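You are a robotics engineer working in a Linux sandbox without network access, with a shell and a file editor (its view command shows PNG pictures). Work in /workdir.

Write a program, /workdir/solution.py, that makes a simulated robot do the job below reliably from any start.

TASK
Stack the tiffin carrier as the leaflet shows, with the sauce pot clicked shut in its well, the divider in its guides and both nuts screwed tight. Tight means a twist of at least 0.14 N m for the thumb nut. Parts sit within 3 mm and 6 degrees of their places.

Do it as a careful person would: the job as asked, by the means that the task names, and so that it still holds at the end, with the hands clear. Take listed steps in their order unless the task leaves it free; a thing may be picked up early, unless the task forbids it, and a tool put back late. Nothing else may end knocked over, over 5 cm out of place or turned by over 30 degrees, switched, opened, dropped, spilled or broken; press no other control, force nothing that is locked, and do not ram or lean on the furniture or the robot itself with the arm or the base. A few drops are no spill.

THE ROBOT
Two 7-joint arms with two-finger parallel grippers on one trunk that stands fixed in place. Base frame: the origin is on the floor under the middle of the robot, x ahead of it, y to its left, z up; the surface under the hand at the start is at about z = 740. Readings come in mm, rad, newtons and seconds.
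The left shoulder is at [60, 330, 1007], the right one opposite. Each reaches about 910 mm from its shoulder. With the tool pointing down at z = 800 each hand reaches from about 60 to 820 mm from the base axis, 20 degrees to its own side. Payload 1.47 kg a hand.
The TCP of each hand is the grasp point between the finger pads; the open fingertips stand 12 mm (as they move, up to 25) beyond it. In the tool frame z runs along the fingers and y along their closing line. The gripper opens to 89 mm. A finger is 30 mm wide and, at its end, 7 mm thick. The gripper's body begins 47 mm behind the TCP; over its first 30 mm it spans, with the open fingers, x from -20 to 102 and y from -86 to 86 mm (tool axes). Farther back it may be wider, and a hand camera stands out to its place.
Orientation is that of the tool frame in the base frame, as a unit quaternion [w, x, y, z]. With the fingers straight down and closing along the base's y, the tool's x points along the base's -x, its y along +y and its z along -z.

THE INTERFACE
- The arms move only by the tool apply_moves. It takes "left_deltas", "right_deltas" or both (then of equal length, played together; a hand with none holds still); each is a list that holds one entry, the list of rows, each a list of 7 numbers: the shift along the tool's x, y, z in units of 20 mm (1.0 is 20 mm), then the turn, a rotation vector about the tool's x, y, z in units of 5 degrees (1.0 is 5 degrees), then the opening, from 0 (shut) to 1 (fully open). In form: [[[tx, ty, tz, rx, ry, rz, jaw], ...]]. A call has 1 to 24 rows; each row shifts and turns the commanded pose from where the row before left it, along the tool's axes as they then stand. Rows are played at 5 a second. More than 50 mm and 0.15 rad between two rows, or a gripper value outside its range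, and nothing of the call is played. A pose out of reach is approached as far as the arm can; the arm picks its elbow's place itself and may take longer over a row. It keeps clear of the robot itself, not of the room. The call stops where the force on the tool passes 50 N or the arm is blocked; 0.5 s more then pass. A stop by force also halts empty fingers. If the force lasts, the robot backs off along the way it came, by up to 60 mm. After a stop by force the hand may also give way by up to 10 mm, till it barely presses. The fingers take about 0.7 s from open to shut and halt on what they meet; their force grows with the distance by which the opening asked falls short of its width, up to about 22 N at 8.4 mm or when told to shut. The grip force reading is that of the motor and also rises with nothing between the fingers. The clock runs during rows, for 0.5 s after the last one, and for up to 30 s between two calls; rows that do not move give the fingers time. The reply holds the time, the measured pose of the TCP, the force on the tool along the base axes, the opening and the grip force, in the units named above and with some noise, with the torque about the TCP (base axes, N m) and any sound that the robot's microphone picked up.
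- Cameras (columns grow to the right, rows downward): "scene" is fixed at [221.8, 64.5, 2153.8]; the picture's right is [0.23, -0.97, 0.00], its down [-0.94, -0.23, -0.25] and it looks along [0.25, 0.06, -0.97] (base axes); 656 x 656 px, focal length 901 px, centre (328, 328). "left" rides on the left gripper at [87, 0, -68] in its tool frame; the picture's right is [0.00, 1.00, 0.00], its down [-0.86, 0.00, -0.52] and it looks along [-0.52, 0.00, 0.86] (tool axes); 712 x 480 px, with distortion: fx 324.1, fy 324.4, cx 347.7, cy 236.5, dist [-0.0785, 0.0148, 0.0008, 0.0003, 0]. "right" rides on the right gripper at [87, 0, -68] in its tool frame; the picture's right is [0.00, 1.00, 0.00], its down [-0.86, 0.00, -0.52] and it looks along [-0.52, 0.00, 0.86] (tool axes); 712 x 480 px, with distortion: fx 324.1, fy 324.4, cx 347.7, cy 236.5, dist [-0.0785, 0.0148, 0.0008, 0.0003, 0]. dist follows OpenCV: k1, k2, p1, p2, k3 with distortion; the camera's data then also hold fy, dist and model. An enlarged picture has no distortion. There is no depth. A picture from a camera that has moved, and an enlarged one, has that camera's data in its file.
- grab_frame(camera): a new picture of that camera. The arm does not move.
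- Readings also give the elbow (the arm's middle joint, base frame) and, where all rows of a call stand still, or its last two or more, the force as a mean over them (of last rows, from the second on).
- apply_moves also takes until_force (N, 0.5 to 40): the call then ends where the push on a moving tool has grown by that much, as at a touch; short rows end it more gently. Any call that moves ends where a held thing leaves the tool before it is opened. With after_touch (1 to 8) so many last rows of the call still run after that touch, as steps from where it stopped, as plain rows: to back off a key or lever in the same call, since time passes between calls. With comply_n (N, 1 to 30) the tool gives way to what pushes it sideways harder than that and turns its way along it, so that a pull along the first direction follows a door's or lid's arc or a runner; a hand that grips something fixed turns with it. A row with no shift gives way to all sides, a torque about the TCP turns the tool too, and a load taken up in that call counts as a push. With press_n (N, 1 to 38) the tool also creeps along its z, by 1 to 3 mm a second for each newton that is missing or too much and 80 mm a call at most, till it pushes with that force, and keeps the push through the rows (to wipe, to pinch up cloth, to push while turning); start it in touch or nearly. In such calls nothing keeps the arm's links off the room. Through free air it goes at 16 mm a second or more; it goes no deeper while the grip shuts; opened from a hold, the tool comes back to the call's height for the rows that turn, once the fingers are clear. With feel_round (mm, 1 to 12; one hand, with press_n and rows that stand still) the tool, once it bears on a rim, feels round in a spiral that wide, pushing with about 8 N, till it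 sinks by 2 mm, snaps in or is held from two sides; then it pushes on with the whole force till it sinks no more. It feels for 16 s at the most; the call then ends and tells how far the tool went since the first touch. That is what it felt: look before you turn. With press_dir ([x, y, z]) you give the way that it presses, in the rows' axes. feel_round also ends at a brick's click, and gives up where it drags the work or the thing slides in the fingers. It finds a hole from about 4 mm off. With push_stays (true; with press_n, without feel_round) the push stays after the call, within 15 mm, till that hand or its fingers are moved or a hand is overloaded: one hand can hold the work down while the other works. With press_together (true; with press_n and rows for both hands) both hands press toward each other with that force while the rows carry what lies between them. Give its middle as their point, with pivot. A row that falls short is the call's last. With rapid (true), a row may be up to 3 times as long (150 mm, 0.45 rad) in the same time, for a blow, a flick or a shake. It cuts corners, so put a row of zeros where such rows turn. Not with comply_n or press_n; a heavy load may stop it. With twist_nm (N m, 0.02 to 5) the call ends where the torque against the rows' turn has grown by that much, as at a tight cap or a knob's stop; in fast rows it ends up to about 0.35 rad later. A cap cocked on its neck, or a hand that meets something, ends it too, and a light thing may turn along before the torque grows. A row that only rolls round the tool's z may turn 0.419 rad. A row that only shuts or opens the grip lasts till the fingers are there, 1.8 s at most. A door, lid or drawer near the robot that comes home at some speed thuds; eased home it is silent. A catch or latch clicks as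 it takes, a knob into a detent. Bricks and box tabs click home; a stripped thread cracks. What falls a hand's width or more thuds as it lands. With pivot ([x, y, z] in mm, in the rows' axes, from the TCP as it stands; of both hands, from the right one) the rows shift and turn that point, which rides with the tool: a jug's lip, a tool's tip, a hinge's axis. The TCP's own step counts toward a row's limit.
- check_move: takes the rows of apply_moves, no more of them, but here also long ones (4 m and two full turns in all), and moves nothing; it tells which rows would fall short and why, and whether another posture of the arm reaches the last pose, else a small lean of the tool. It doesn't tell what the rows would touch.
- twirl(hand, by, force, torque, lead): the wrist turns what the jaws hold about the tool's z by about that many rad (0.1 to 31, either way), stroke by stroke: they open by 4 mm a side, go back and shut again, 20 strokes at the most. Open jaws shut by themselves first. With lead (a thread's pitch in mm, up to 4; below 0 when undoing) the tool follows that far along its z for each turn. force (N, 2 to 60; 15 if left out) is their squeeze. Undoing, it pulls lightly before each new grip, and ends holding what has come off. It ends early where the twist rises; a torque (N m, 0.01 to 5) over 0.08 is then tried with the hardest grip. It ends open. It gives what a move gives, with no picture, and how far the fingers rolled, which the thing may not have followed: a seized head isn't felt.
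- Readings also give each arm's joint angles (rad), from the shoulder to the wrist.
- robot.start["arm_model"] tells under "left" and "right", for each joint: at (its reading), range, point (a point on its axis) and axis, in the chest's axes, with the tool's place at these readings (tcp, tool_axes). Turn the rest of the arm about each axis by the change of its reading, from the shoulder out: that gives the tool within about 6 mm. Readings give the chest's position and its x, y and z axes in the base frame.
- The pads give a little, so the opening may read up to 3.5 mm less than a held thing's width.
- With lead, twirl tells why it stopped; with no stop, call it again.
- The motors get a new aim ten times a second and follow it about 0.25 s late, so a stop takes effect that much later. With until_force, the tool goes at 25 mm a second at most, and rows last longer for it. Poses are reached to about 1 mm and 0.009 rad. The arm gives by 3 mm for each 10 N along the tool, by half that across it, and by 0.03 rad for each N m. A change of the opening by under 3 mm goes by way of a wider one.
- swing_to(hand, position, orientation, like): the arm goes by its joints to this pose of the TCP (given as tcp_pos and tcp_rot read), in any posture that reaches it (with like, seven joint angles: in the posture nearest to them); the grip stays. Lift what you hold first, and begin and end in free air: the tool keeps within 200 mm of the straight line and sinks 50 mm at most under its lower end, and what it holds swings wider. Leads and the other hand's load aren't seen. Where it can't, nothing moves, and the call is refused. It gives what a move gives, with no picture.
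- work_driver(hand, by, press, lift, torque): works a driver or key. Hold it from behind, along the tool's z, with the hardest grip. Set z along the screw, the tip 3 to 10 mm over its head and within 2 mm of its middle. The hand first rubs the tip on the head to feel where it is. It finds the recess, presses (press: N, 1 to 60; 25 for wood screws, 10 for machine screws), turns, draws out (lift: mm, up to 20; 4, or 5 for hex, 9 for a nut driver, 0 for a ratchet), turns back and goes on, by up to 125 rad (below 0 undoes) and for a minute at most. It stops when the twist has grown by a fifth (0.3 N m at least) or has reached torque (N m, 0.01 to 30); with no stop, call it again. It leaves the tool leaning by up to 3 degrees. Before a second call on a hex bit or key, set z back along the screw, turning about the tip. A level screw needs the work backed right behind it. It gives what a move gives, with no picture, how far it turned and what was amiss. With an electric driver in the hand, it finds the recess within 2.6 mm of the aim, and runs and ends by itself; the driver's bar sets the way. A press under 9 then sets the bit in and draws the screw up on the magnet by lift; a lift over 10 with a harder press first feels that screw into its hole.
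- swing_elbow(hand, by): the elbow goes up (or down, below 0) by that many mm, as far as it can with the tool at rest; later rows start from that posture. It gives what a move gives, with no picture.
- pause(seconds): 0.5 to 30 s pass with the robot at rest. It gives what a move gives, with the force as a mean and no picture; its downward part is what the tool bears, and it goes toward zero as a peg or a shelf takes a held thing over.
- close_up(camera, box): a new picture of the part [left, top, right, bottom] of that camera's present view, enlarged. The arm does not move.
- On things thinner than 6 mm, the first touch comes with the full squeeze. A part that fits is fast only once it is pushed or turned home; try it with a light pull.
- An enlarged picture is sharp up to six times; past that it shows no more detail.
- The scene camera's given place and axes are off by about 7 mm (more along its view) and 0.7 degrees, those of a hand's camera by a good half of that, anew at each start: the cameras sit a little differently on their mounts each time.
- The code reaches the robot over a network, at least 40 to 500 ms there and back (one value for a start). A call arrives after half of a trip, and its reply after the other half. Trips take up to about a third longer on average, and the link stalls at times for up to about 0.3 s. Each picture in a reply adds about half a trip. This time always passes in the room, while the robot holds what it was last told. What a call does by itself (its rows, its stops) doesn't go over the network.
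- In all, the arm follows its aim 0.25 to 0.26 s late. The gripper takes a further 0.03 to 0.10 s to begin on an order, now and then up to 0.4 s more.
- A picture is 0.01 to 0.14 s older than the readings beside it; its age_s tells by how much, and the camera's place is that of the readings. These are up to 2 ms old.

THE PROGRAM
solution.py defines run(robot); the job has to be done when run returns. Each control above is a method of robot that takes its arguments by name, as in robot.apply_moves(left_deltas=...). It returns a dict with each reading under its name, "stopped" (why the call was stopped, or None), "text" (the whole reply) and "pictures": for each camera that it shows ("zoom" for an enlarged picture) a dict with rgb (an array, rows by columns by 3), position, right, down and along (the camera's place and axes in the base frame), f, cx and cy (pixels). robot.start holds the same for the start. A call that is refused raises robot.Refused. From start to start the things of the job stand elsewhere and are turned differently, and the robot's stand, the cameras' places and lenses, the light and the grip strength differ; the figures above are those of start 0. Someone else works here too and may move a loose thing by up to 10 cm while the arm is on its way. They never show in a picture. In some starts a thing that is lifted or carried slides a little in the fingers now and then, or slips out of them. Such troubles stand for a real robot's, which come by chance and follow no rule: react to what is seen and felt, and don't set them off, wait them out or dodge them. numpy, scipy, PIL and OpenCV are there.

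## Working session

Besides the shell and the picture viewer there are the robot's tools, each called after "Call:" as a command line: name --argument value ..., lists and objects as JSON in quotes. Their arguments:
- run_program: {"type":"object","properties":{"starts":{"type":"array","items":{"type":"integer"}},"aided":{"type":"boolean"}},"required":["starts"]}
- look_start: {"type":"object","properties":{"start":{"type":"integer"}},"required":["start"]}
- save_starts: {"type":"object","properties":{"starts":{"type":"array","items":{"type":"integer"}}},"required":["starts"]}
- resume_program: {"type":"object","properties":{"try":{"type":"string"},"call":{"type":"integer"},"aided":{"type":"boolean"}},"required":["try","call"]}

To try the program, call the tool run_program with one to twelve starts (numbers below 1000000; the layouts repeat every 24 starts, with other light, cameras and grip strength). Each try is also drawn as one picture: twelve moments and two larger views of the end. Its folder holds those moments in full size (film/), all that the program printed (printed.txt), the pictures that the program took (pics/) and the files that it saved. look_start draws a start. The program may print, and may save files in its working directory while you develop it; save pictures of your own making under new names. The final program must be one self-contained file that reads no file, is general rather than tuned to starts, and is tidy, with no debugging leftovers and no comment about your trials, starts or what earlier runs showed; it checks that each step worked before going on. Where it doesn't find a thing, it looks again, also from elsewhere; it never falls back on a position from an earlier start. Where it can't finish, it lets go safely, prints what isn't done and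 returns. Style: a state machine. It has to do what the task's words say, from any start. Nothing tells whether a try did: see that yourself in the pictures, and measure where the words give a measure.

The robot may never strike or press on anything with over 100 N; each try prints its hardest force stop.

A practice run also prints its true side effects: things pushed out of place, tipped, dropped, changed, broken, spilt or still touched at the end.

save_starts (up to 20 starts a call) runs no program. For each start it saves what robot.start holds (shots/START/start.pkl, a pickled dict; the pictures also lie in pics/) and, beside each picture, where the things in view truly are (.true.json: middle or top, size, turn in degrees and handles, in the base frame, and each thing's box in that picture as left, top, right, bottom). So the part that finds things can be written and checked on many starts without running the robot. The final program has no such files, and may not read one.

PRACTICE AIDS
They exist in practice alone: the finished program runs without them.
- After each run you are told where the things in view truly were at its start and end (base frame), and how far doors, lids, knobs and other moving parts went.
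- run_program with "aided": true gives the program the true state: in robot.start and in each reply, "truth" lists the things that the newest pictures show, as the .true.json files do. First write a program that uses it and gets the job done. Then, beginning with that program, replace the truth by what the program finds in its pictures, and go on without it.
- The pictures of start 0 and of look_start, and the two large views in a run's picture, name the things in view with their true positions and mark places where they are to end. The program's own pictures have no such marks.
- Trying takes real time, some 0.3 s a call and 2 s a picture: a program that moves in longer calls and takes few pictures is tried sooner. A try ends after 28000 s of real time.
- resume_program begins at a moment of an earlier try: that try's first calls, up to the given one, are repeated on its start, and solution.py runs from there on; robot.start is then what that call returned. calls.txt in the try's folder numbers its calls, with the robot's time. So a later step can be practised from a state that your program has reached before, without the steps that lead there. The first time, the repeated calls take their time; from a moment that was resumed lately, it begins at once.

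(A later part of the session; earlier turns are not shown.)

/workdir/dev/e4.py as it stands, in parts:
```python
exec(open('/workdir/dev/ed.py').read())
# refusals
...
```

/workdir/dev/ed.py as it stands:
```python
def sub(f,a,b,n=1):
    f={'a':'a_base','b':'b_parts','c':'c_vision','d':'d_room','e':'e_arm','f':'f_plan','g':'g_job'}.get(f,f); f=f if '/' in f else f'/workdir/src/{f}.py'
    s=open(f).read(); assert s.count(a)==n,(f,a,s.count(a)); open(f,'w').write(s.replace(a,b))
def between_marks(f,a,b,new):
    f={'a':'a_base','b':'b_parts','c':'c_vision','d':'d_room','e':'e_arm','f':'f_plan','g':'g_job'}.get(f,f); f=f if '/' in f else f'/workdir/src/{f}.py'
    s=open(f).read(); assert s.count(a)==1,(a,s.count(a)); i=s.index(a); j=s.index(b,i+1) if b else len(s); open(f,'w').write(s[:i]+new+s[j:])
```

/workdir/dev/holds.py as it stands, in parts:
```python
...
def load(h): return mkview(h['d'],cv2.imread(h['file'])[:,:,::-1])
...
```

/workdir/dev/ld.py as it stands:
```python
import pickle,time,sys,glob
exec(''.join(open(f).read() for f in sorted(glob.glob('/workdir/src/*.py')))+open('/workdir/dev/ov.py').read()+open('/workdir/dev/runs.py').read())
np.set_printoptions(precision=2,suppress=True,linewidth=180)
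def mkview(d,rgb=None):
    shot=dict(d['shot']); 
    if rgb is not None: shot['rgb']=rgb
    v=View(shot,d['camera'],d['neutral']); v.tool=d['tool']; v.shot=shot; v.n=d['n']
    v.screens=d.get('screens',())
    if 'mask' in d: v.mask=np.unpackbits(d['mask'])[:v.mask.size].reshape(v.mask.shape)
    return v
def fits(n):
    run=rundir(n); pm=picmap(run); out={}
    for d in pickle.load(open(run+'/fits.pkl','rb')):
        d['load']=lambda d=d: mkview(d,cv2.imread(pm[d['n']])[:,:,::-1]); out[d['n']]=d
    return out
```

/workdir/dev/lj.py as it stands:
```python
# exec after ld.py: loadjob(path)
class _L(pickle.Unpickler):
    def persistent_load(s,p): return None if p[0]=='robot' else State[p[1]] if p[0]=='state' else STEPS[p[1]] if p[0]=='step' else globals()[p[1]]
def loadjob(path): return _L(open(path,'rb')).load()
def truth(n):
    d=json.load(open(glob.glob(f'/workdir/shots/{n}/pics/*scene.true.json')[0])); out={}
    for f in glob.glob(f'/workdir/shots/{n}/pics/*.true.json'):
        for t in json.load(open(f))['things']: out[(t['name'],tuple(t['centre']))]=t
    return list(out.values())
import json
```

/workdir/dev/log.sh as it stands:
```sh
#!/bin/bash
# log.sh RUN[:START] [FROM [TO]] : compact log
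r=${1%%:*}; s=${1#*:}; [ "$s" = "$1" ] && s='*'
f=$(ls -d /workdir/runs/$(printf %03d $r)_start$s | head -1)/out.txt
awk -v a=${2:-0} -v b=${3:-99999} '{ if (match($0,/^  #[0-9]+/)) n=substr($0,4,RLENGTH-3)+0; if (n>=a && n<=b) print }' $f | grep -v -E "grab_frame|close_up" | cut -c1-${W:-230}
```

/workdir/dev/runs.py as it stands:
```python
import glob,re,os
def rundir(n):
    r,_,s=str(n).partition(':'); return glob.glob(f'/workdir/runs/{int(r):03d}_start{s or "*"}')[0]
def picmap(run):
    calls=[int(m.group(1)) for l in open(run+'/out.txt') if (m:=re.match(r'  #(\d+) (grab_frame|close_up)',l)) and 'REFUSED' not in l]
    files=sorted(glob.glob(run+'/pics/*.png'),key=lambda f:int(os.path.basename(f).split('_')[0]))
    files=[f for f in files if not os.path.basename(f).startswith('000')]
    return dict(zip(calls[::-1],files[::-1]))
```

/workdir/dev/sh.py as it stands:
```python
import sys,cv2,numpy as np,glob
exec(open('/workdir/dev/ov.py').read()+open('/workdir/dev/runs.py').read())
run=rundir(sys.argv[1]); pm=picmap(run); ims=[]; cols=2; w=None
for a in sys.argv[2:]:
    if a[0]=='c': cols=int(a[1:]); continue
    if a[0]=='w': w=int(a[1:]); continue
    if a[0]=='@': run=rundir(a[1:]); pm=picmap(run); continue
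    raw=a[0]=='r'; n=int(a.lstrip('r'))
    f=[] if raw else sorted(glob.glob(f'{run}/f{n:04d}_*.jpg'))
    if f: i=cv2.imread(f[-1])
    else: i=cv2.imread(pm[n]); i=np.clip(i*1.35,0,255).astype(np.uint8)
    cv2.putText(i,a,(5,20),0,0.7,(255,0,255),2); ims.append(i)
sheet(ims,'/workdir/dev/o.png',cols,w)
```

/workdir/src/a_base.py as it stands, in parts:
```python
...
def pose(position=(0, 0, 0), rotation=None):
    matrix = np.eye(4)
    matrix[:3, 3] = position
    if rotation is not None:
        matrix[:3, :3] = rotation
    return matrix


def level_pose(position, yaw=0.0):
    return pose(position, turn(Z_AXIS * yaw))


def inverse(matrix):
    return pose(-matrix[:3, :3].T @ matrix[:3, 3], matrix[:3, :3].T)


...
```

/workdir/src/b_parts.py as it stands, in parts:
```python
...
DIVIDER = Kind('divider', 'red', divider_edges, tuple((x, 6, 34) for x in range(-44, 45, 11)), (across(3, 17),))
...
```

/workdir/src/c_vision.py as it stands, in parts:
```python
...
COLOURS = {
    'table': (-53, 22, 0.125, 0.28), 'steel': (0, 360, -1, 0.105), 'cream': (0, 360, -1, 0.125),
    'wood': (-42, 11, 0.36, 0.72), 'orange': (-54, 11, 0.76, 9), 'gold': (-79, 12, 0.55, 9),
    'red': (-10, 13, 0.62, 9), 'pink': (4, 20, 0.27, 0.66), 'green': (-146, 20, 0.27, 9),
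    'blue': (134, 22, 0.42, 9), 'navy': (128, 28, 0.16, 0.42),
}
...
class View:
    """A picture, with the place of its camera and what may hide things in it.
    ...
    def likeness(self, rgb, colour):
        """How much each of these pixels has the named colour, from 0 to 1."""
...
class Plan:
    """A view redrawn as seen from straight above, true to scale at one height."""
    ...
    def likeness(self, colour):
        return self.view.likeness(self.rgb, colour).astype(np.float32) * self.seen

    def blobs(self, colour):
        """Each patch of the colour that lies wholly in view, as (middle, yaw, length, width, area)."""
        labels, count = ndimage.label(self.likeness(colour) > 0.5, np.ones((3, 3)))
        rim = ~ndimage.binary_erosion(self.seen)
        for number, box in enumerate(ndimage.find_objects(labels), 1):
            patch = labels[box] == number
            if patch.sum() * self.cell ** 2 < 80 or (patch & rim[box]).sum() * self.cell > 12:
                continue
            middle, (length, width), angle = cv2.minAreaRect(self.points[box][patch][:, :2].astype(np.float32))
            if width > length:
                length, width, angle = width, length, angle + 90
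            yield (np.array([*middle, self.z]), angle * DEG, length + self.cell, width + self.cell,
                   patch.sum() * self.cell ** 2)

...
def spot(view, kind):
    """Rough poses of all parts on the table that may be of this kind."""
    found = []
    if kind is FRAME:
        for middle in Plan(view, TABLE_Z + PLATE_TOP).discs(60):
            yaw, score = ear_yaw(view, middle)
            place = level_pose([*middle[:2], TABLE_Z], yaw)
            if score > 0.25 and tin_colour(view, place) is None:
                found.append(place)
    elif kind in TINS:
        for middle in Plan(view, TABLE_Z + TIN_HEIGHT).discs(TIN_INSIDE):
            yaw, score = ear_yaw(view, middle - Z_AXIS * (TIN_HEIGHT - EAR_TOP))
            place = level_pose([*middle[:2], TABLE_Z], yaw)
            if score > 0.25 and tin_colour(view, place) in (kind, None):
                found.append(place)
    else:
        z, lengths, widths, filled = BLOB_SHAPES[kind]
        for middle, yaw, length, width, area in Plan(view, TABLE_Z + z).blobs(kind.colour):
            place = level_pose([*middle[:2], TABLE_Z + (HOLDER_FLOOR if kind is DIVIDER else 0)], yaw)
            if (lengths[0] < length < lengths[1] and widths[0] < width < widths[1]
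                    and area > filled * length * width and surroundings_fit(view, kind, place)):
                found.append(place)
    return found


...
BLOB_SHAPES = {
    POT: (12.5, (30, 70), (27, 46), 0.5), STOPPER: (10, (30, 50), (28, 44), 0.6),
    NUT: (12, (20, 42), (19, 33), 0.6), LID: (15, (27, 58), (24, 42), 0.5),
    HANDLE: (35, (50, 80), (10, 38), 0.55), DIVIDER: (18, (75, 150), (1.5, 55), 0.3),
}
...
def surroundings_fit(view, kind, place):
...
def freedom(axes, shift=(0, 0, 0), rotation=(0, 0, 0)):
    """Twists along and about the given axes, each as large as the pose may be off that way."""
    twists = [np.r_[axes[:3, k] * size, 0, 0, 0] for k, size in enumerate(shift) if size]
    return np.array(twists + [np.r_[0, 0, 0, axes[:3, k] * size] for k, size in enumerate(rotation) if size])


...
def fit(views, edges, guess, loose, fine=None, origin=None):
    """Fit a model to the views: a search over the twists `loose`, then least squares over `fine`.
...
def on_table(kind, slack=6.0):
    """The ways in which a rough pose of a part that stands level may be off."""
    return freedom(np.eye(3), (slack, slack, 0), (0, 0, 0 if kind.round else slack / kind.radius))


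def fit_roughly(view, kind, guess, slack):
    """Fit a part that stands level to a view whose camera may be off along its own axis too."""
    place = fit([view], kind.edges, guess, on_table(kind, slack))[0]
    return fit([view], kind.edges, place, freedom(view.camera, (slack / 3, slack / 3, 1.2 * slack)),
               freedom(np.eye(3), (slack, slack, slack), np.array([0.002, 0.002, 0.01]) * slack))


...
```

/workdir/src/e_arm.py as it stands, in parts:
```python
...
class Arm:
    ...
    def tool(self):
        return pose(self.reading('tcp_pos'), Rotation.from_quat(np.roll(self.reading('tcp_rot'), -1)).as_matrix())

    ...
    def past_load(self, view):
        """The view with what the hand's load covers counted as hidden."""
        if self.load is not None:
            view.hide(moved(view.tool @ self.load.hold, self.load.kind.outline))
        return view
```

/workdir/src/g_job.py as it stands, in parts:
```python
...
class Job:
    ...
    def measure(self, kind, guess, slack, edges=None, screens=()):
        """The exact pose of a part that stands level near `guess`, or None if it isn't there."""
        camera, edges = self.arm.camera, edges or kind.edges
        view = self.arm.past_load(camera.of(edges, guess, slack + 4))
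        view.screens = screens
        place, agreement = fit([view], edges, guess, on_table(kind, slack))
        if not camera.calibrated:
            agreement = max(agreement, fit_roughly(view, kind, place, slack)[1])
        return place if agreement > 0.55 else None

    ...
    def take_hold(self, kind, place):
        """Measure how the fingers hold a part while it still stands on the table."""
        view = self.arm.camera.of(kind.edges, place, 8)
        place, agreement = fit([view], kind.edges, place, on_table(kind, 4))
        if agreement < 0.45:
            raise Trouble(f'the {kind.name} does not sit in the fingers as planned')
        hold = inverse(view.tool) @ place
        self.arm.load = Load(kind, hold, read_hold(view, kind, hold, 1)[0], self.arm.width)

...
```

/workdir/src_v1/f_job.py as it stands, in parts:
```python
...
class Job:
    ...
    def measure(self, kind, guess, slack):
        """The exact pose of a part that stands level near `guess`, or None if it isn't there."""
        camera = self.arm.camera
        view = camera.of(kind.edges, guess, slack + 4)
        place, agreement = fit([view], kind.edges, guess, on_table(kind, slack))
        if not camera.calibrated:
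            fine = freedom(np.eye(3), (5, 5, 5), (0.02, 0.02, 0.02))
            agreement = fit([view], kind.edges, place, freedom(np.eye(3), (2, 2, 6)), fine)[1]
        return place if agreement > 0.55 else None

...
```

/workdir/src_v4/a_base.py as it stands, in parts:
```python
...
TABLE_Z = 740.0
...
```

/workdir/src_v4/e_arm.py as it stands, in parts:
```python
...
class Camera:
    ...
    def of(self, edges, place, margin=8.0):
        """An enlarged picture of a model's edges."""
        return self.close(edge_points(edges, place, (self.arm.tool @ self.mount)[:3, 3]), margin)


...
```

```bash
cd /workdir && python3 dev/sh.py 016:40 310 316 321 356 @016:28 406 @016:8 303 c2 w712; W=200 dev/log.sh 16:40 305 400 | grep -v -E "pause|swing"
```

```text
  #305 562s apply1 l [577.9, 330.0, 1025.2] w88.7 F[-0.8, 0.4, -0.1] M[-0.01, -0.05, -0.04]  
  #307 566s apply1 l [736.3, 67.4, 1022.5] w88.7 F[0.1, 0.2, -0.8] M[-0.03, 0.0, 0.01]  
 FIT measure divider_edges #310 at [773.27  53.79 744.  ] yaw 95.6 tilt 0.0 moved [-3.43  2.75  0.  ] [0.   0.   0.79] agree 0.59
== state_pick step 4 call 310 real 1048
 PICK left lean 30 skew 2 at [771.43  58.26 789.99] heading -86 gap 21.8 relay None
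  #311 571s apply2 l [736.5, 67.6, 1022.8] w20.7 F[-0.03, 0.14, -0.06] M[0.02, 0.0, -0.01]  
  #312 572s apply1 l [737.4, 67.2, 1024.0] w20.7 F[-0.7, -0.3, 0.6] M[-0.02, -0.01, 0.0]  
  #314 577s apply8 l [766.4, 86.9, 837.8] w20.7 F[0.5, 1.0, 0.8] M[0.03, -0.01, -0.01]  
 FIT measure divider_edges #316 at [773.07  55.29 744.  ] yaw 95.4 tilt 0.0 moved [-0.21  1.5   0.  ] [ 0.    0.   -0.11] agree 0.61
  #317 580s apply2 l [767.9, 76.0, 820.6] w20.7 F[0.0, 0.2, 0.4] M[0.0, 0.01, 0.01]  
  #318 582s apply7 l [771.3, 59.1, 790.0] w20.7 F[0.1, 0.1, 0.0] M[-0.01, 0.01, -0.01] {'until_force': 6} 
  #319 584s apply2 l [771.3, 59.3, 790.1] w2.5 F[-0.19, 0.12, -0.1] M[0.0, -0.01, -0.01]  
 FIT take_hold divider_edges #321 at [772.79  55.8  744.  ] yaw 96.4 tilt 2.0 moved [-0.49  0.49  0.  ] [-0.   -0.03  0.94] agree 0.37
!! TROUBLE state_pick the divider does not sit in the fingers as planned
PICK: the divider does not sit in the fingers as planned
== state_recover step 4 call 321 real 1068
  #322 587s apply2 l [771.3, 59.3, 790.0] w10.9 F[0.02, -0.15, 0.04] M[-0.02, -0.01, -0.02]  
  #323 590s apply10 l [735.9, 75.1, 1026.4] w10.9 F[0.4, 0.2, 0.4] M[0.01, 0.01, 0.03]  
   miss [0.12 2.29 1.4 ]
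== state_find_carrier step 4 call 323 real 1073
  #324 592s apply2 l [735.9, 75.1, 1026.0] w88.9 F[0.17, 0.11, 0.11] M[0.05, -0.02, 0.03]  
   miss [0.11 2.16 0.92]
  #326 596s apply1 l [603.3, 158.1, 1018.7] w88.9 F[-0.2, 0.1, -0.1] M[0.06, 0.02, 0.02]  
 FIT measure carrier_edges #329 at [645.7  142.91 740.  ] yaw 82.9 tilt 0.0 moved [0.7  1.41 0.  ] [0.   0.   0.94] agree 0.74
== state_find_part step 4 call 329 real 1090
  #330 604s apply1 l [603.9, 158.2, 1025.3] w88.9 F[0.7, 0.2, -0.4] M[-0.01, 0.02, 0.03]  
  #332 607s apply1 l [733.0, 70.6, 1023.0] w88.9 F[-0.2, -0.5, 0.1] M[0.06, 0.03, 0.03]  
 SPOT #334 divider: 
  #335 610s apply1 l [733.2, 70.7, 1024.7] w88.9 F[-0.6, 0.3, -0.6] M[-0.02, -0.01, 0.03]  
  #337 614s apply1 l [576.7, 329.7, 1018.7] w88.9 F[0.1, 0.0, -1.1] M[0.0, -0.02, -0.01]  
 SPOT #339 divider: [777.  52.]
  #340 617s apply1 l [575.7, 328.8, 1025.4] w88.9 F[0.1, -0.1, 0.2] M[0.0, -0.01, -0.04]  
  #342 621s apply1 l [736.6, 67.8, 1022.5] w88.9 F[0.1, -0.7, -0.7] M[0.02, -0.01, 0.01]  
 FIT measure divider_edges #345 at [773.72  54.33 744.  ] yaw 95.8 tilt 0.0 moved [-2.99  2.7   0.  ] [ 0.    0.   -0.57] agree 0.59
== state_pick step 4 call 345 real 1121
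 PICK left lean 13 skew 9 at [767.79  53.77 787.6 ] heading -86 gap 32.9 relay None
  #346 626s apply2 l [736.6, 67.8, 1022.7] w21.1 F[0.07, 0.13, 0.03] M[0.01, 0.01, -0.02]  
  #347 627s apply1 l [737.3, 68.0, 1024.7] w21.1 F[0.0, 0.0, 0.3] M[0.0, 0.01, 0.02]  
  #349 632s apply8 l [758.6, 63.8, 840.3] w21.1 F[-1.0, 0.0, 0.5] M[0.02, 0.01, 0.02]  
 FIT measure divider_edges #351 at [772.94  59.69 744.  ] yaw 95.8 tilt 0.0 moved [-0.78  5.36  0.  ] [0.   0.   0.06] agree 0.71
  #352 635s apply2 l [761.7, 65.0, 821.6] w21.1 F[-0.2, 0.8, -1.2] M[-0.04, -0.01, 0.01]  
  #353 638s apply7 l [766.5, 59.2, 787.2] w21.1 F[-0.4, -0.3, -0.3] M[0.05, 0.01, -0.01] {'until_force': 6} 
  #354 639s apply2 l [766.4, 58.9, 787.8] w2.7 F[-0.09, 0.07, 0.38] M[0.01, 0.02, 0.0]  
 FIT take_hold divider_edges #356 at [772.9   62.78 744.07] yaw 95.8 tilt 9.0 moved [-0.98  2.99  0.  ] [-0.   -0.    0.02] agree 0.47
 FIT read_hold divider_edges #356 at [772.93  63.44 743.49] yaw 95.8 tilt 9.0 moved [ 0.03  0.66 -0.58] [ 0.04 -0.3  -0.07] agree 0.50
  #357 643s apply4 l [763.6, 57.4, 812.9] w2.7 F[-0.4, 0.0, 0.2] M[0.02, 0.0, 0.0]  
== state_align step 4 call 357 real 1154
  #358 646s apply9 l [721.6, 73.9, 1026.0] w2.7 F[-0.7, -0.3, -0.6] M[-0.01, 0.01, 0.01]  
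  #360 649s apply2 l [612.6, 202.9, 983.5] w2.7 F[-0.5, 0.2, 0.0] M[0.04, 0.0, 0.0]  
   miss [ 0.66 -2.38  1.22]
 FIT state_align tin_edges #362 at [645.51 141.4  789.  ] yaw -97.3 tilt 0.0 moved [-0.88  0.6   0.  ] [ 0.    0.   -0.59] agree 0.88
  #363 653s apply3 l [650.2, 142.3, 982.7] w2.7 F[0.2, 0.1, -1.0] M[-0.02, -0.03, -0.01]  
   miss [1.54 1.34 0.42]
== state_enter step 4 call 363 real 1169
  #364 656s apply9 l [648.7, 140.5, 875.6] w2.7 F[-1.2, 0.1, 0.1] M[-0.01, -0.04, -0.03]  
  #366 658s apply2 l [648.6, 140.0, 869.7] w2.7 F[0.4, 1.0, -0.4] M[0.03, 0.01, -0.01]  
  #367 662s apply11 l [648.1, 140.1, 859.3] w2.7 F[-0.3, 1.0, 0.9] M[-0.01, -0.02, 0.03] {'until_force': 3.0, 'comply_n': 2} 
   height 22.0 tilt 0.1 (ease_down)
   height 22.2 tilt 0.1 (state_enter)
  #369 667s apply15 l [648.7, 141.8, 845.6] w2.7 F[-0.9, -0.8, -0.5] M[-0.01, 0.01, -0.01] {'until_force': 3.0, 'comply_n': 2} 
   height 8.3 tilt 0.1 (ease_down)
== state_seat step 4 call 369 real 1185
   height 8.3 tilt 0.1 (state_seat)
  #370 668s apply1 l [649.8, 140.5, 845.7] w2.7 F[0.3, 0.0, -0.5] M[-0.01, 0.02, -0.03] {'until_force': 3} 
  #371 671s apply16 l [649.1, 141.5, 837.1] w2.7 F[0.9, -0.4, 0.1] M[-0.03, -0.01, -0.01] {'until_force': 3.0} stopped in row 11: TOUCH 
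   height 0.1 tilt 0.4 (state_seat)
  #373 674s apply2 l [648.9, 141.4, 837.1] w10.7 F[-0.01, -0.16, 0.48] M[-0.01, 0.0, 0.01]  
  #374 676s apply4 l [641.3, 142.3, 880.5] w10.7 F[-0.2, -0.7, -0.3] M[0.04, 0.04, 0.03]  
== state_check step 4 call 374 real 1201
  #375 677s apply2 l [641.8, 143.6, 905.9] w10.7 F[-0.3, -0.1, 1.1] M[0.01, -0.01, 0.0]  
 FIT measure divider_edges #377 at [645.76 142.   793.  ] yaw 173.0 tilt 0.0 moved [0.26 0.6  0.  ] [0.   0.   0.29] agree 0.98
== state_find_part step 5 call 377 real 1206
  #378 681s apply5 l [641.8, 143.4, 1024.5] w10.7 F[0.2, 0.8, -1.7] M[0.03, 0.02, 0.0]  
  #379 683s apply2 l [641.8, 143.4, 1024.6] w88.0 F[0.06, -0.21, 0.1] M[0.0, -0.01, -0.03]  
  #381 687s apply1 l [419.4, -33.7, 1018.7] w88.0 F[0.1, -0.9, 0.4] M[0.03, 0.02, -0.02]  
 SPOT #383 pink tin: [451. -66.]
 FIT measure tin_edges #384 at [450.55 -65.22 740.  ] yaw 146.3 tilt 0.0 moved [-0.45  0.28  0.  ] [0.   0.   0.26] agree 0.98
  #385 692s apply1 l [418.3, -34.6, 1025.4] w88.0 F[-1.0, 0.1, 0.1] M[-0.01, 0.03, -0.01]  
  #387 696s apply2 l [573.6, 19.0, 979.8] w88.0 F[1.1, -0.2, 0.1] M[0.0, -0.02, 0.01]  
 TIN #389 pink tin [0.6]
== state_pick step 5 call 389 real 1227
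 PICK left lean 0 skew 0 at [ 420.39 -110.37  788.95] heading -34 gap 67.8 relay None
  #390 700s apply2 l [573.8, 19.4, 979.9] w22.7 F[0.12, 0.17, 0.1] M[0.02, -0.01, 0.03]  
  #391 701s apply2 l [573.6, 18.8, 1025.7] w22.7 F[-0.4, 0.8, 0.0] M[0.0, 0.03, -0.01]  
  #393 706s apply8 l [420.8, -108.7, 843.1] w22.7 F[-1.1, -0.4, -0.8] M[-0.01, -0.03, -0.03]  
 FIT measure tin_edges #395 at [450.63 -65.04 740.  ] yaw 146.3 tilt 0.0 moved [0.08 0.18 0.  ] [ 0.  0. -0.] agree 0.95
  #396 709s apply2 l [420.5, -110.1, 823.3] w22.7 F[0.3, -0.5, 0.2] M[0.02, 0.04, -0.03]  
  #397 712s apply7 l [421.4, -109.2, 788.5] w22.7 F[-0.2, 1.2, 0.1] M[0.01, -0.03, 0.04] {'until_force': 6} 
  #398 713s apply2 l [421.4, -109.2, 788.8] w4.9 F[-0.03, -0.25, 0.24] M[0.01, -0.03, -0.02]  
 FIT take_hold tin_edges #400 at [451.37 -64.74 740.  ] yaw 146.2 tilt 0.0 moved [0.74 0.29 0.  ] [ 0.    0.   -0.04] agree 0.97
 FIT read_hold tin_edges #400 at [451.34 -64.51 739.88] yaw 146.1 tilt 0.2 moved [-0.03  0.23 -0.12] [ 0.17 -0.05 -0.14] agree 1.00
```

View /workdir/dev/o.png

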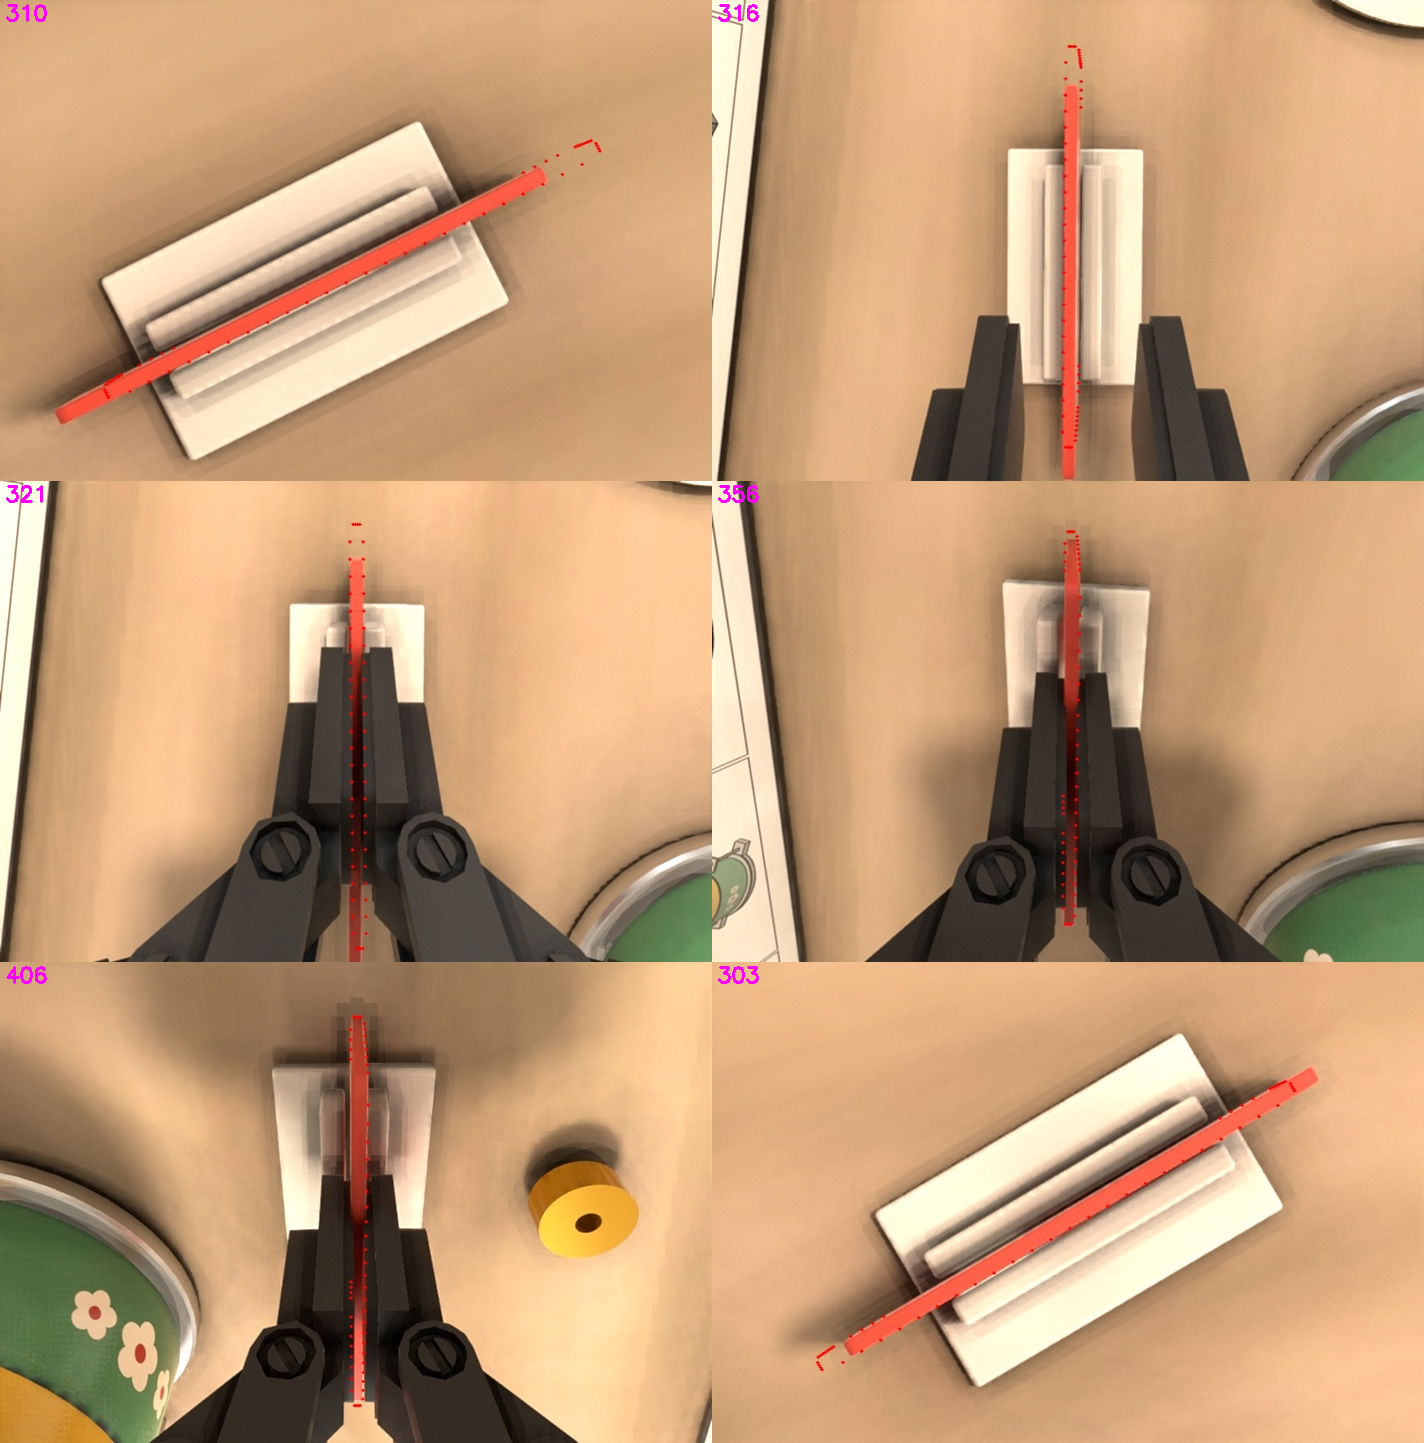

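```bash
cd /workdir && cat dev/wides.py | head -30; grep -c "SPOT.*divider: $" runs/016_*/out.txt | tr '\n' ' '; for f in runs/016_*/out.txt; do awk -v f=$f '/^== /{s=$2} /SPOT/{ if (s!="state_survey" && $0 ~ /: $/) printf "%s %s; ", substr(f,15,2), $0}' $f; done; echo; cat > dev/t23.py <<'E'
exec(open('dev/ld.py').read()); exec(open('dev/lj.py').read())
def wide(run,n):
    run=rundir(run); pm=picmap(run); d=json.load(open(pm[n][:-4]+'.json')); d['rgb']=cv2.imread(pm[n])[:,:,::-1]
    st=sorted(int(os.path.basename(f)[1:-4]) for f in glob.glob(run+'/s*.pkl')); job=loadjob(f'{run}/s{[s for s in st if s>=n][0]}.pkl'); cam=job.left.camera
    given=lambda s:pose(s['position'],np.column_stack([s[k] for k in('right','down','along')]))
    j0=loadjob(run+'/s0.pkl'); tool=given(d)@inverse(j0.left.camera.mount)
    return View(d,tool@cam.mount,cam.neutral,tool,89),job
if __name__=='__main__':
    v,job=wide('16:40',334)
    for b in Plan(v,TABLE_Z+18).blobs('red'): print(b,surroundings_fit(v,DIVIDER,level_pose([*b[0][:2],744],b[1])))
    p=Plan(v,TABLE_Z+18); L=p.likeness('red'); i,j=np.unravel_index(np.linalg.norm(p.points[...,:2]-(773,64),axis=2).argmin(),L.shape)
    print((L[i-6:i+7,j-36:j+37:2]*9).astype(int))
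E
python3 dev/t23.py
```

```text
# exec after ld.py, lj.py: wides(run) -> list of views of grab_frame pictures before the first pick
import json,os,re
def wides(run,upto='state_pick'):
    pm=picmap(run); out=[]; start=int(run.split('start')[1])
    neutral=None
    for l in open(run+'/out.txt'):
        if upto and l.startswith('== '+upto): break
        m=re.match(r'  #(\d+) grab_frame',l)
        if not m: continue
        n=int(m.group(1)); f=pm[n]
        if 'left' not in f: continue
        def mk(f,neutral):
            shot=json.load(open(f[:-3]+'json')); shot['rgb']=cv2.imread(f)[:,:,::-1]
            cam=pose(shot['position'],np.column_stack([shot[k] for k in('right','down','along')]))
            mount=pose([87,0,-68],np.column_stack([[0,1,0],unit(np.array([-.857,0,-.515])),unit(np.array([-.515,0,.857]))]))
            v=View(shot,cam,neutral,cam@inverse(mount),89.); v.shot=shot; v.n=n; v.start=start; return v
        if neutral is None: neutral=neutral_tint(mk(run+'/pics/000_left.png',(0,0)))
        out.append(mk(f,neutral))
    return out
runs/016_start18/out.txt:0 runs/016_start19/out.txt:2 runs/016_start20/out.txt:2 runs/016_start21/out.txt:2 runs/016_start22/out.txt:2 runs/016_start23/out.txt:0 runs/016_start28/out.txt:2 runs/016_start33/out.txt:2 runs/016_start34/out.txt:2 runs/016_start37/out.txt:1 runs/016_start40/out.txt:4 runs/016_start8/out.txt:3 19  SPOT #294 divider: ; 20  SPOT #291 divider: ; 21  SPOT #321 divider: ; 22  SPOT #293 divider: ; 22  SPOT #466 handle: ; 28  SPOT #51 green tin: ; 28  SPOT #384 divider: ; 33  SPOT #328 divider: ; 33  SPOT #411 pink tin: ; 34  SPOT #281 divider: ; 40  SPOT #299 divider: ; 40  SPOT #334 divider: ; 8/  SPOT #287 divider: ; 8/  SPOT #292 divider: ; 
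[[0 0 0 0 0 0 0 0 0 0 0 0 0 0 0 0 0 0 0 0 0 0 0 0 0 0 0 0 0 0 0 0 0 0 0 0 0]
 [0 0 0 0 0 0 0 0 0 0 0 0 0 0 0 0 0 0 0 0 0 0 0 0 0 0 0 0 0 0 0 0 0 0 0 0 0]
 [0 0 0 0 0 0 0 0 0 0 0 0 0 0 0 0 0 0 0 0 0 0 0 0 0 0 0 0 0 0 0 0 0 0 0 0 0]
 [0 0 0 0 0 0 0 0 0 0 0 0 0 0 0 0 0 0 0 0 0 0 0 0 0 0 0 0 0 0 0 0 0 0 1 0 0]
 [0 0 0 0 0 0 0 0 0 0 0 0 0 0 0 0 0 0 0 0 0 0 0 0 0 0 0 0 9 9 9 9 9 9 4 0 0]
 [0 0 0 0 0 0 0 0 0 0 0 0 0 0 0 0 0 0 0 0 0 0 0 0 7 9 9 9 9 9 9 9 1 0 0 0 0]
 [0 0 0 0 0 0 0 0 0 0 0 0 0 0 0 0 0 0 3 8 7 4 1 1 0 0 0 0 0 0 0 0 0 0 0 0 0]
 [0 0 0 0 0 0 0 0 0 0 0 0 0 0 4 6 5 5 6 3 0 0 0 0 0 0 0 0 0 0 0 0 0 0 0 0 0]
 [0 0 0 0 0 0 0 0 0 1 9 9 9 0 0 0 0 0 0 0 0 0 0 0 0 0 0 0 0 0 0 0 0 0 0 0 0]
 [0 0 0 0 2 9 9 7 5 2 2 0 0 0 0 0 0 0 0 0 0 0 0 0 0 0 0 0 0 0 0 0 0 0 0 0 0]
 [0 0 0 0 1 8 9 0 0 0 0 0 0 0 0 0 0 0 0 0 0 0 0 0 0 0 0 0 0 0 0 0 0 0 0 0 0]
 [0 0 0 0 0 0 0 0 0 0 0 0 0 0 0 0 0 0 0 0 0 0 0 0 0 0 0 0 0 0 0 0 0 0 0 0 0]
 [0 0 0 0 0 0 0 0 0 0 0 0 0 0 0 0 0 0 0 0 0 0 0 0 0 0 0 0 0 0 0 0 0 0 0 0 0]]
```

```bash
cd /workdir && cat > dev/e5.py <<'E'
exec(open('/workdir/dev/ed.py').read())
sub('c','''    def blobs(self, colour):
        """Each patch of the colour that lies wholly in view, as (middle, yaw, length, width, area)."""
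        labels, count = ndimage.label(self.likeness(colour) > 0.5, np.ones((3, 3)))
''','''    def blobs(self, colour, bridge=0.0):
        """Each patch of the colour that lies wholly in view, as (middle, yaw, length, width, area).

        Gaps of up to `bridge` mm do not part a patch.
        """
        coloured = self.likeness(colour) > 0.5
        joined = ndimage.maximum_filter(coloured, 1 + int(bridge / self.cell))
        labels = ndimage.label(joined, np.ones((3, 3)))[0] * coloured
''')
sub('c','''        z, lengths, widths, filled = BLOB_SHAPES[kind]
        for middle, yaw, length, width, area in Plan(view, TABLE_Z + z).blobs(kind.colour):
''','''        z, lengths, widths, filled = BLOB_SHAPES[kind]
        blobs = Plan(view, TABLE_Z + z).blobs(kind.colour, bridge=15 if kind is DIVIDER else 0)
        for middle, yaw, length, width, area in blobs:
''')
sub('c','''def fit_roughly(view''','''def fit_level(view, kind, guess, slack, edges=None):
    """Fit a part that stands level. The divider's thin ends are found only once its sides have been."""
    place, agreement = fit([view], edges or kind.edges, guess, on_table(kind, slack))
    if kind is DIVIDER:
        return fit([view], kind.edges, place, freedom(place, (2 * slack, 1, 0), (0, 0, 0.02)))
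    return place, agreement


def fit_roughly(view''')
sub('g','''        camera, edges = self.arm.camera, edges or kind.edges
        view = self.arm.past_load(camera.of(edges, guess, slack + 4))
        view.screens = screens
        place, agreement = fit([view], edges, guess, on_table(kind, slack))
''','''        camera = self.arm.camera
        view = self.arm.past_load(camera.of(edges or kind.edges, guess, slack + 4))
        view.screens = screens
        place, agreement = fit_level(view, kind, guess, slack, edges)
''')
sub('g',"place, agreement = fit([view], kind.edges, place, on_table(kind, 4))","place, agreement = fit_level(view, kind, place, 4)")
E
python3 dev/e5.py; cat > dev/t24.py <<'E'
exec(open('dev/t23.py').read().split("if __name__")[0])
for run in sorted(glob.glob('runs/016_*')):
    n='16:'+run.split('start')[1]; t=open(run+'/out.txt').read(); out=[]
    for m in re.finditer(r'SPOT #(\d+) divider: (.*)',t):
        v,job=wide(n,int(m[1])); out.append(f"#{m[1]} {m[2]}->{[p[:2,3].round() for p in spot(v,DIVIDER)]}".replace('array',''))
    print(n,*out)
    out=[]
    for d in pickle.load(open(run+'/fits.pkl','rb')):
        if d['edges']=='divider_edges' and d['who']!='read_hold':
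            v=mkview(d,cv2.imread(picmap(run)[d['n']])[:,:,::-1]); p,a=fit_level(v,DIVIDER,d['guess'],d['loose'][0,0]); out.append(f"{d['who'][:4]} {p[:2,3].round(1)} {a:.2f}")
    print('    ',*out)
E
python3 dev/t24.py
```

```text
16:18 #8 [756. 166.]->[([757., 166.])] #11 [753. 173.]->[([755., 173.])] #14 [751. 179.]->[([755., 174.])] #296 [756. 171.]->[([758., 172.])]
     meas [756.3 170.8] 0.93 meas [756.2 170.6] 0.94 take [756.7 170.7] 0.82 meas [616.4 144.7] 0.98
16:19 #7 [756. 245.]->[([756., 246.])] #10 [758. 256.]->[([755., 252.])] #13 ->[([756., 263.])] #294 ->[([755., 251.])] #299 [756. 248.]->[([756., 249.])]
     meas [755.1 249.9] 0.91 meas [755.9 251.2] 0.90 take [754.6 249.6] 0.87 meas [614.3 255. ] 1.00
16:20 #7 ->[([764., 132.])] #10 [766. 140.]->[([765., 141.])] #13 [761. 148.]->[([761., 147.])] #291 ->[([755., 139.])] #295 [758. 134.]->[([757., 135.])]
     meas [754.9 138.3] 0.91 meas [754.6 138.6] 0.88 take [753.9 138.1] 0.77 meas [644.8 115.9] 0.93
16:21 #8 [750. 107.]->[([750., 105.])] #11 [753. 112.]->[([752., 110.])] #14 ->[] #321 ->[] #326 [748. 106.]->[([748., 104.])]
     meas [747.6 111.7] 0.93 meas [747.6 111.4] 0.86 take [747.7 110.3] 0.90 meas [587.4 133.2] 1.00
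16:22 #8 [730. 234.]->[([730., 234.])] #11 [736. 240.]->[([734., 239.])] #14 ->[([738., 261.])] #293 ->[([728., 235.])] #298 [729. 231.]->[([729., 231.])]
     meas [728.3 234.4] 0.93 meas [728.3 234.4] 0.95 take [728.5 234.1] 0.67 meas [594.  159.5] 1.00
16:23 #7 [765. 167.]->[([764., 167.])] #10 [765. 174.]->[([765., 174.])] #13 [761. 177.]->[([761., 178.])] #320 [764. 167.]->[([763., 169.])]
     meas [763.  167.9] 0.91 meas [763.  167.3] 0.91 take [762.4 167.3] 0.77 meas [640.4 145.4] 1.00
16:28 #8 [759. 247.]->[([759., 249.])] #11 [756. 249.]->[([756., 251.])] #14 ->[] #384 ->[] #389 [757. 249.]->[([756., 250.])]
     meas [755.5 250.8] 0.89 meas [756.1 253.7] 0.79 take [756.3 251.2] 0.67 meas [639.9 222.8] 1.00
16:33 #8 [762. 201.]->[([765., 200.])] #11 [765. 207.]->[([767., 206.])] #14 ->[] #328 ->[([763., 204.])] #333 [763. 203.]->[([765., 202.])]
     meas [762.1 207. ] 0.93 meas [761.9 205.7] 0.88 take [762.2 205.2] 0.94 meas [579.4 162.3] 0.90
16:34 #7 [782. 166.]->[([782., 166.])] #10 [786. 176.]->[([786., 177.])] #13 ->[([781., 181.])] #281 ->[([774., 171.])] #284 [775. 167.]->[([775., 167.])]
     meas [774. 171.] 0.93 meas [773.8 170.7] 0.73 take [774.1 170.4] 0.67 meas [640.4 170. ] 0.95
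16:37 #9 [747. 187.]->[([748., 186.])] #12 [750. 199.]->[([750., 198.])] #15 ->[]
    
16:40 #8 ->[] #11 [771.  66.]->[([772.,  66.])] #14 ->[] #299 ->[([774.,  64.])] #304 [777.  51.]->[([777.,  59.])] #334 ->[([774.,  67.])] #339 [777.  52.]->[([777.,  59.])]
     meas [772.3  63.5] 0.88 meas [772.2  64.7] 0.80 take [772.6  64.9] 0.87 meas [772.8  63.5] 0.93 meas [772.6  64.4] 0.96 take [773.2  64.8] 0.63 meas [645.8 142. ] 0.98
16:8 #8 ->[([762., 124.])] #11 [763. 124.]->[([761., 123.])] #14 [761. 127.]->[([759., 126.])] #287 ->[] #292 ->[] #297 [757. 128.]->[([755., 127.])]
     meas [754.7 126. ] 0.93 meas [754.8 126.7] 0.91 take [754.  126.8] 0.73 meas [635.  152.3] 0.93
```

```bash
cd /workdir && grep -n "fit_level\|bridge\|def roll\|RUNNING\|def lookouts\|reach_any\|PARKED" src/*.py | cut -c1-150 && cat > dev/t25.py <<'E'
exec(open('dev/t23.py').read().split("if __name__")[0])
for n,k in (('16:21',321),('16:28',384),('16:8',287),('16:8',292),('16:21',14),('16:40',8)):
    v,job=wide(n,k); p=Plan(v,TABLE_Z+18)
    print(n,k,[(b[0][:2].round(),round(b[2]),round(b[3],1),round(b[4])) for b in p.blobs('red',15)])
    for sat,tol in ((0.5,16),(0.42,18)):
        keep=COLOURS['red']; COLOURS['red']=(-10,tol,sat,9)
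        print('   ',sat,[(b[0][:2].round(),round(b[2]),round(b[3],1),round(b[4])) for b in p.blobs('red',15)]); COLOURS['red']=keep
E
python3 dev/t25.py
```

```text
src/c_vision.py:130:    def blobs(self, colour, bridge=0.0):
src/c_vision.py:133:        Gaps of up to `bridge` mm do not part a patch.
src/c_vision.py:136:        joined = ndimage.maximum_filter(coloured, 1 + int(bridge / self.cell))
src/c_vision.py:209:        blobs = Plan(view, TABLE_Z + z).blobs(kind.colour, bridge=15 if kind is DIVIDER else 0)
src/c_vision.py:371:def fit_level(view, kind, guess, slack, edges=None):
src/e_arm.py:9:PARKED = {'left': ((330, 320, 1060), -0.5), 'right': ((270, -480, 1060), 1.1)}
src/e_arm.py:326:    def reach_any(self, tools, move):
src/e_arm.py:360:        while self.reach_any(tools, self.travel):
src/e_arm.py:373:            if self.reach_any((tool for tool in tools if self.can_be_at(tool, 30)), self.swing):
src/e_arm.py:380:        place, heading = PARKED[self.side]
src/e_arm.py:400:    def roll(self, angle, step, lead=0.0, **options):
src/f_plan.py:132:def lookouts(arm, top, edges, base):
src/g_job.py:10:RUNNING, TIGHTENING = (1.2, 0.14, 0.15), (0.7, 0.06, 0.22)
src/g_job.py:93:        place, agreement = fit_level(view, kind, guess, slack, edges)
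src/g_job.py:197:        place, agreement = fit_level(view, kind, place, 4)
src/g_job.py:422:        stroke, tight = RUNNING if height > 1 else TIGHTENING, 0
src/g_job.py:436:            stroke = RUNNING if height > 1 else TIGHTENING
16:21 321 [(array([990., 249.]), 25, 11.0, 207)]
    0.5 [(array([ 563., -231.]), 44, 23.3, 144), (array([ 572., -304.]), 30, 8.7, 81), (array([747., 110.]), 100, 6.1, 333), (array([989., 249.]), 24, 17.1, 232)]
    0.42 [(array([ 561., -250.]), 68, 43.1, 792), (array([747., 109.]), 102, 7.4, 432), (array([989., 250.]), 26, 18.4, 256)]
16:28 384 []
    0.5 [(array([ 566., -129.]), 43, 30.3, 572), (array([755., 253.]), 101, 5.5, 277)]
    0.42 [(array([ 561., -147.]), 72, 43.4, 1258), (array([574., -23.]), 24, 12.0, 160), (array([756., 253.]), 101, 7.0, 382)]
16:8 287 [(array([758., 106.]), 52, 3.3, 94), (array([978., 136.]), 27, 9.2, 184)]
    0.5 [(array([ 564., -231.]), 44, 26.3, 315), (array([753., 126.]), 99, 6.7, 374), (array([978., 135.]), 29, 10.2, 218)]
    0.42 [(array([ 562., -250.]), 69, 43.1, 974), (array([753., 126.]), 102, 8.4, 493), (array([960., -12.]), 26, 10.5, 90), (array([978., 135.]), 29, 15.1, 238)]
16:8 292 [(array([757., 121.]), 108, 6.4, 202)]
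    0.5 [(array([532., -59.]), 34, 10.5, 130), (array([756., 121.]), 115, 9.7, 574)]
    0.42 [(array([525., -81.]), 97, 63.5, 2556), (array([756., 121.]), 115, 11.9, 803)]
16:21 14 [(array([765., 145.]), 32, 4.2, 81)]
    0.5 [(array([ 569., -330.]), 40, 36.0, 207), (array([765., 145.]), 38, 6.4, 151)]
    0.42 [(array([ 564., -244.]), 48, 34.7, 479), (array([ 569., -330.]), 45, 40.1, 374)]
16:40 8 [(array([769.,  61.]), 111, 9.8, 308)]
    0.5 [(array([768.,  59.]), 117, 12.3, 734)]
    0.42 [(array([768.,  59.]), 120, 14.4, 1010)]
```

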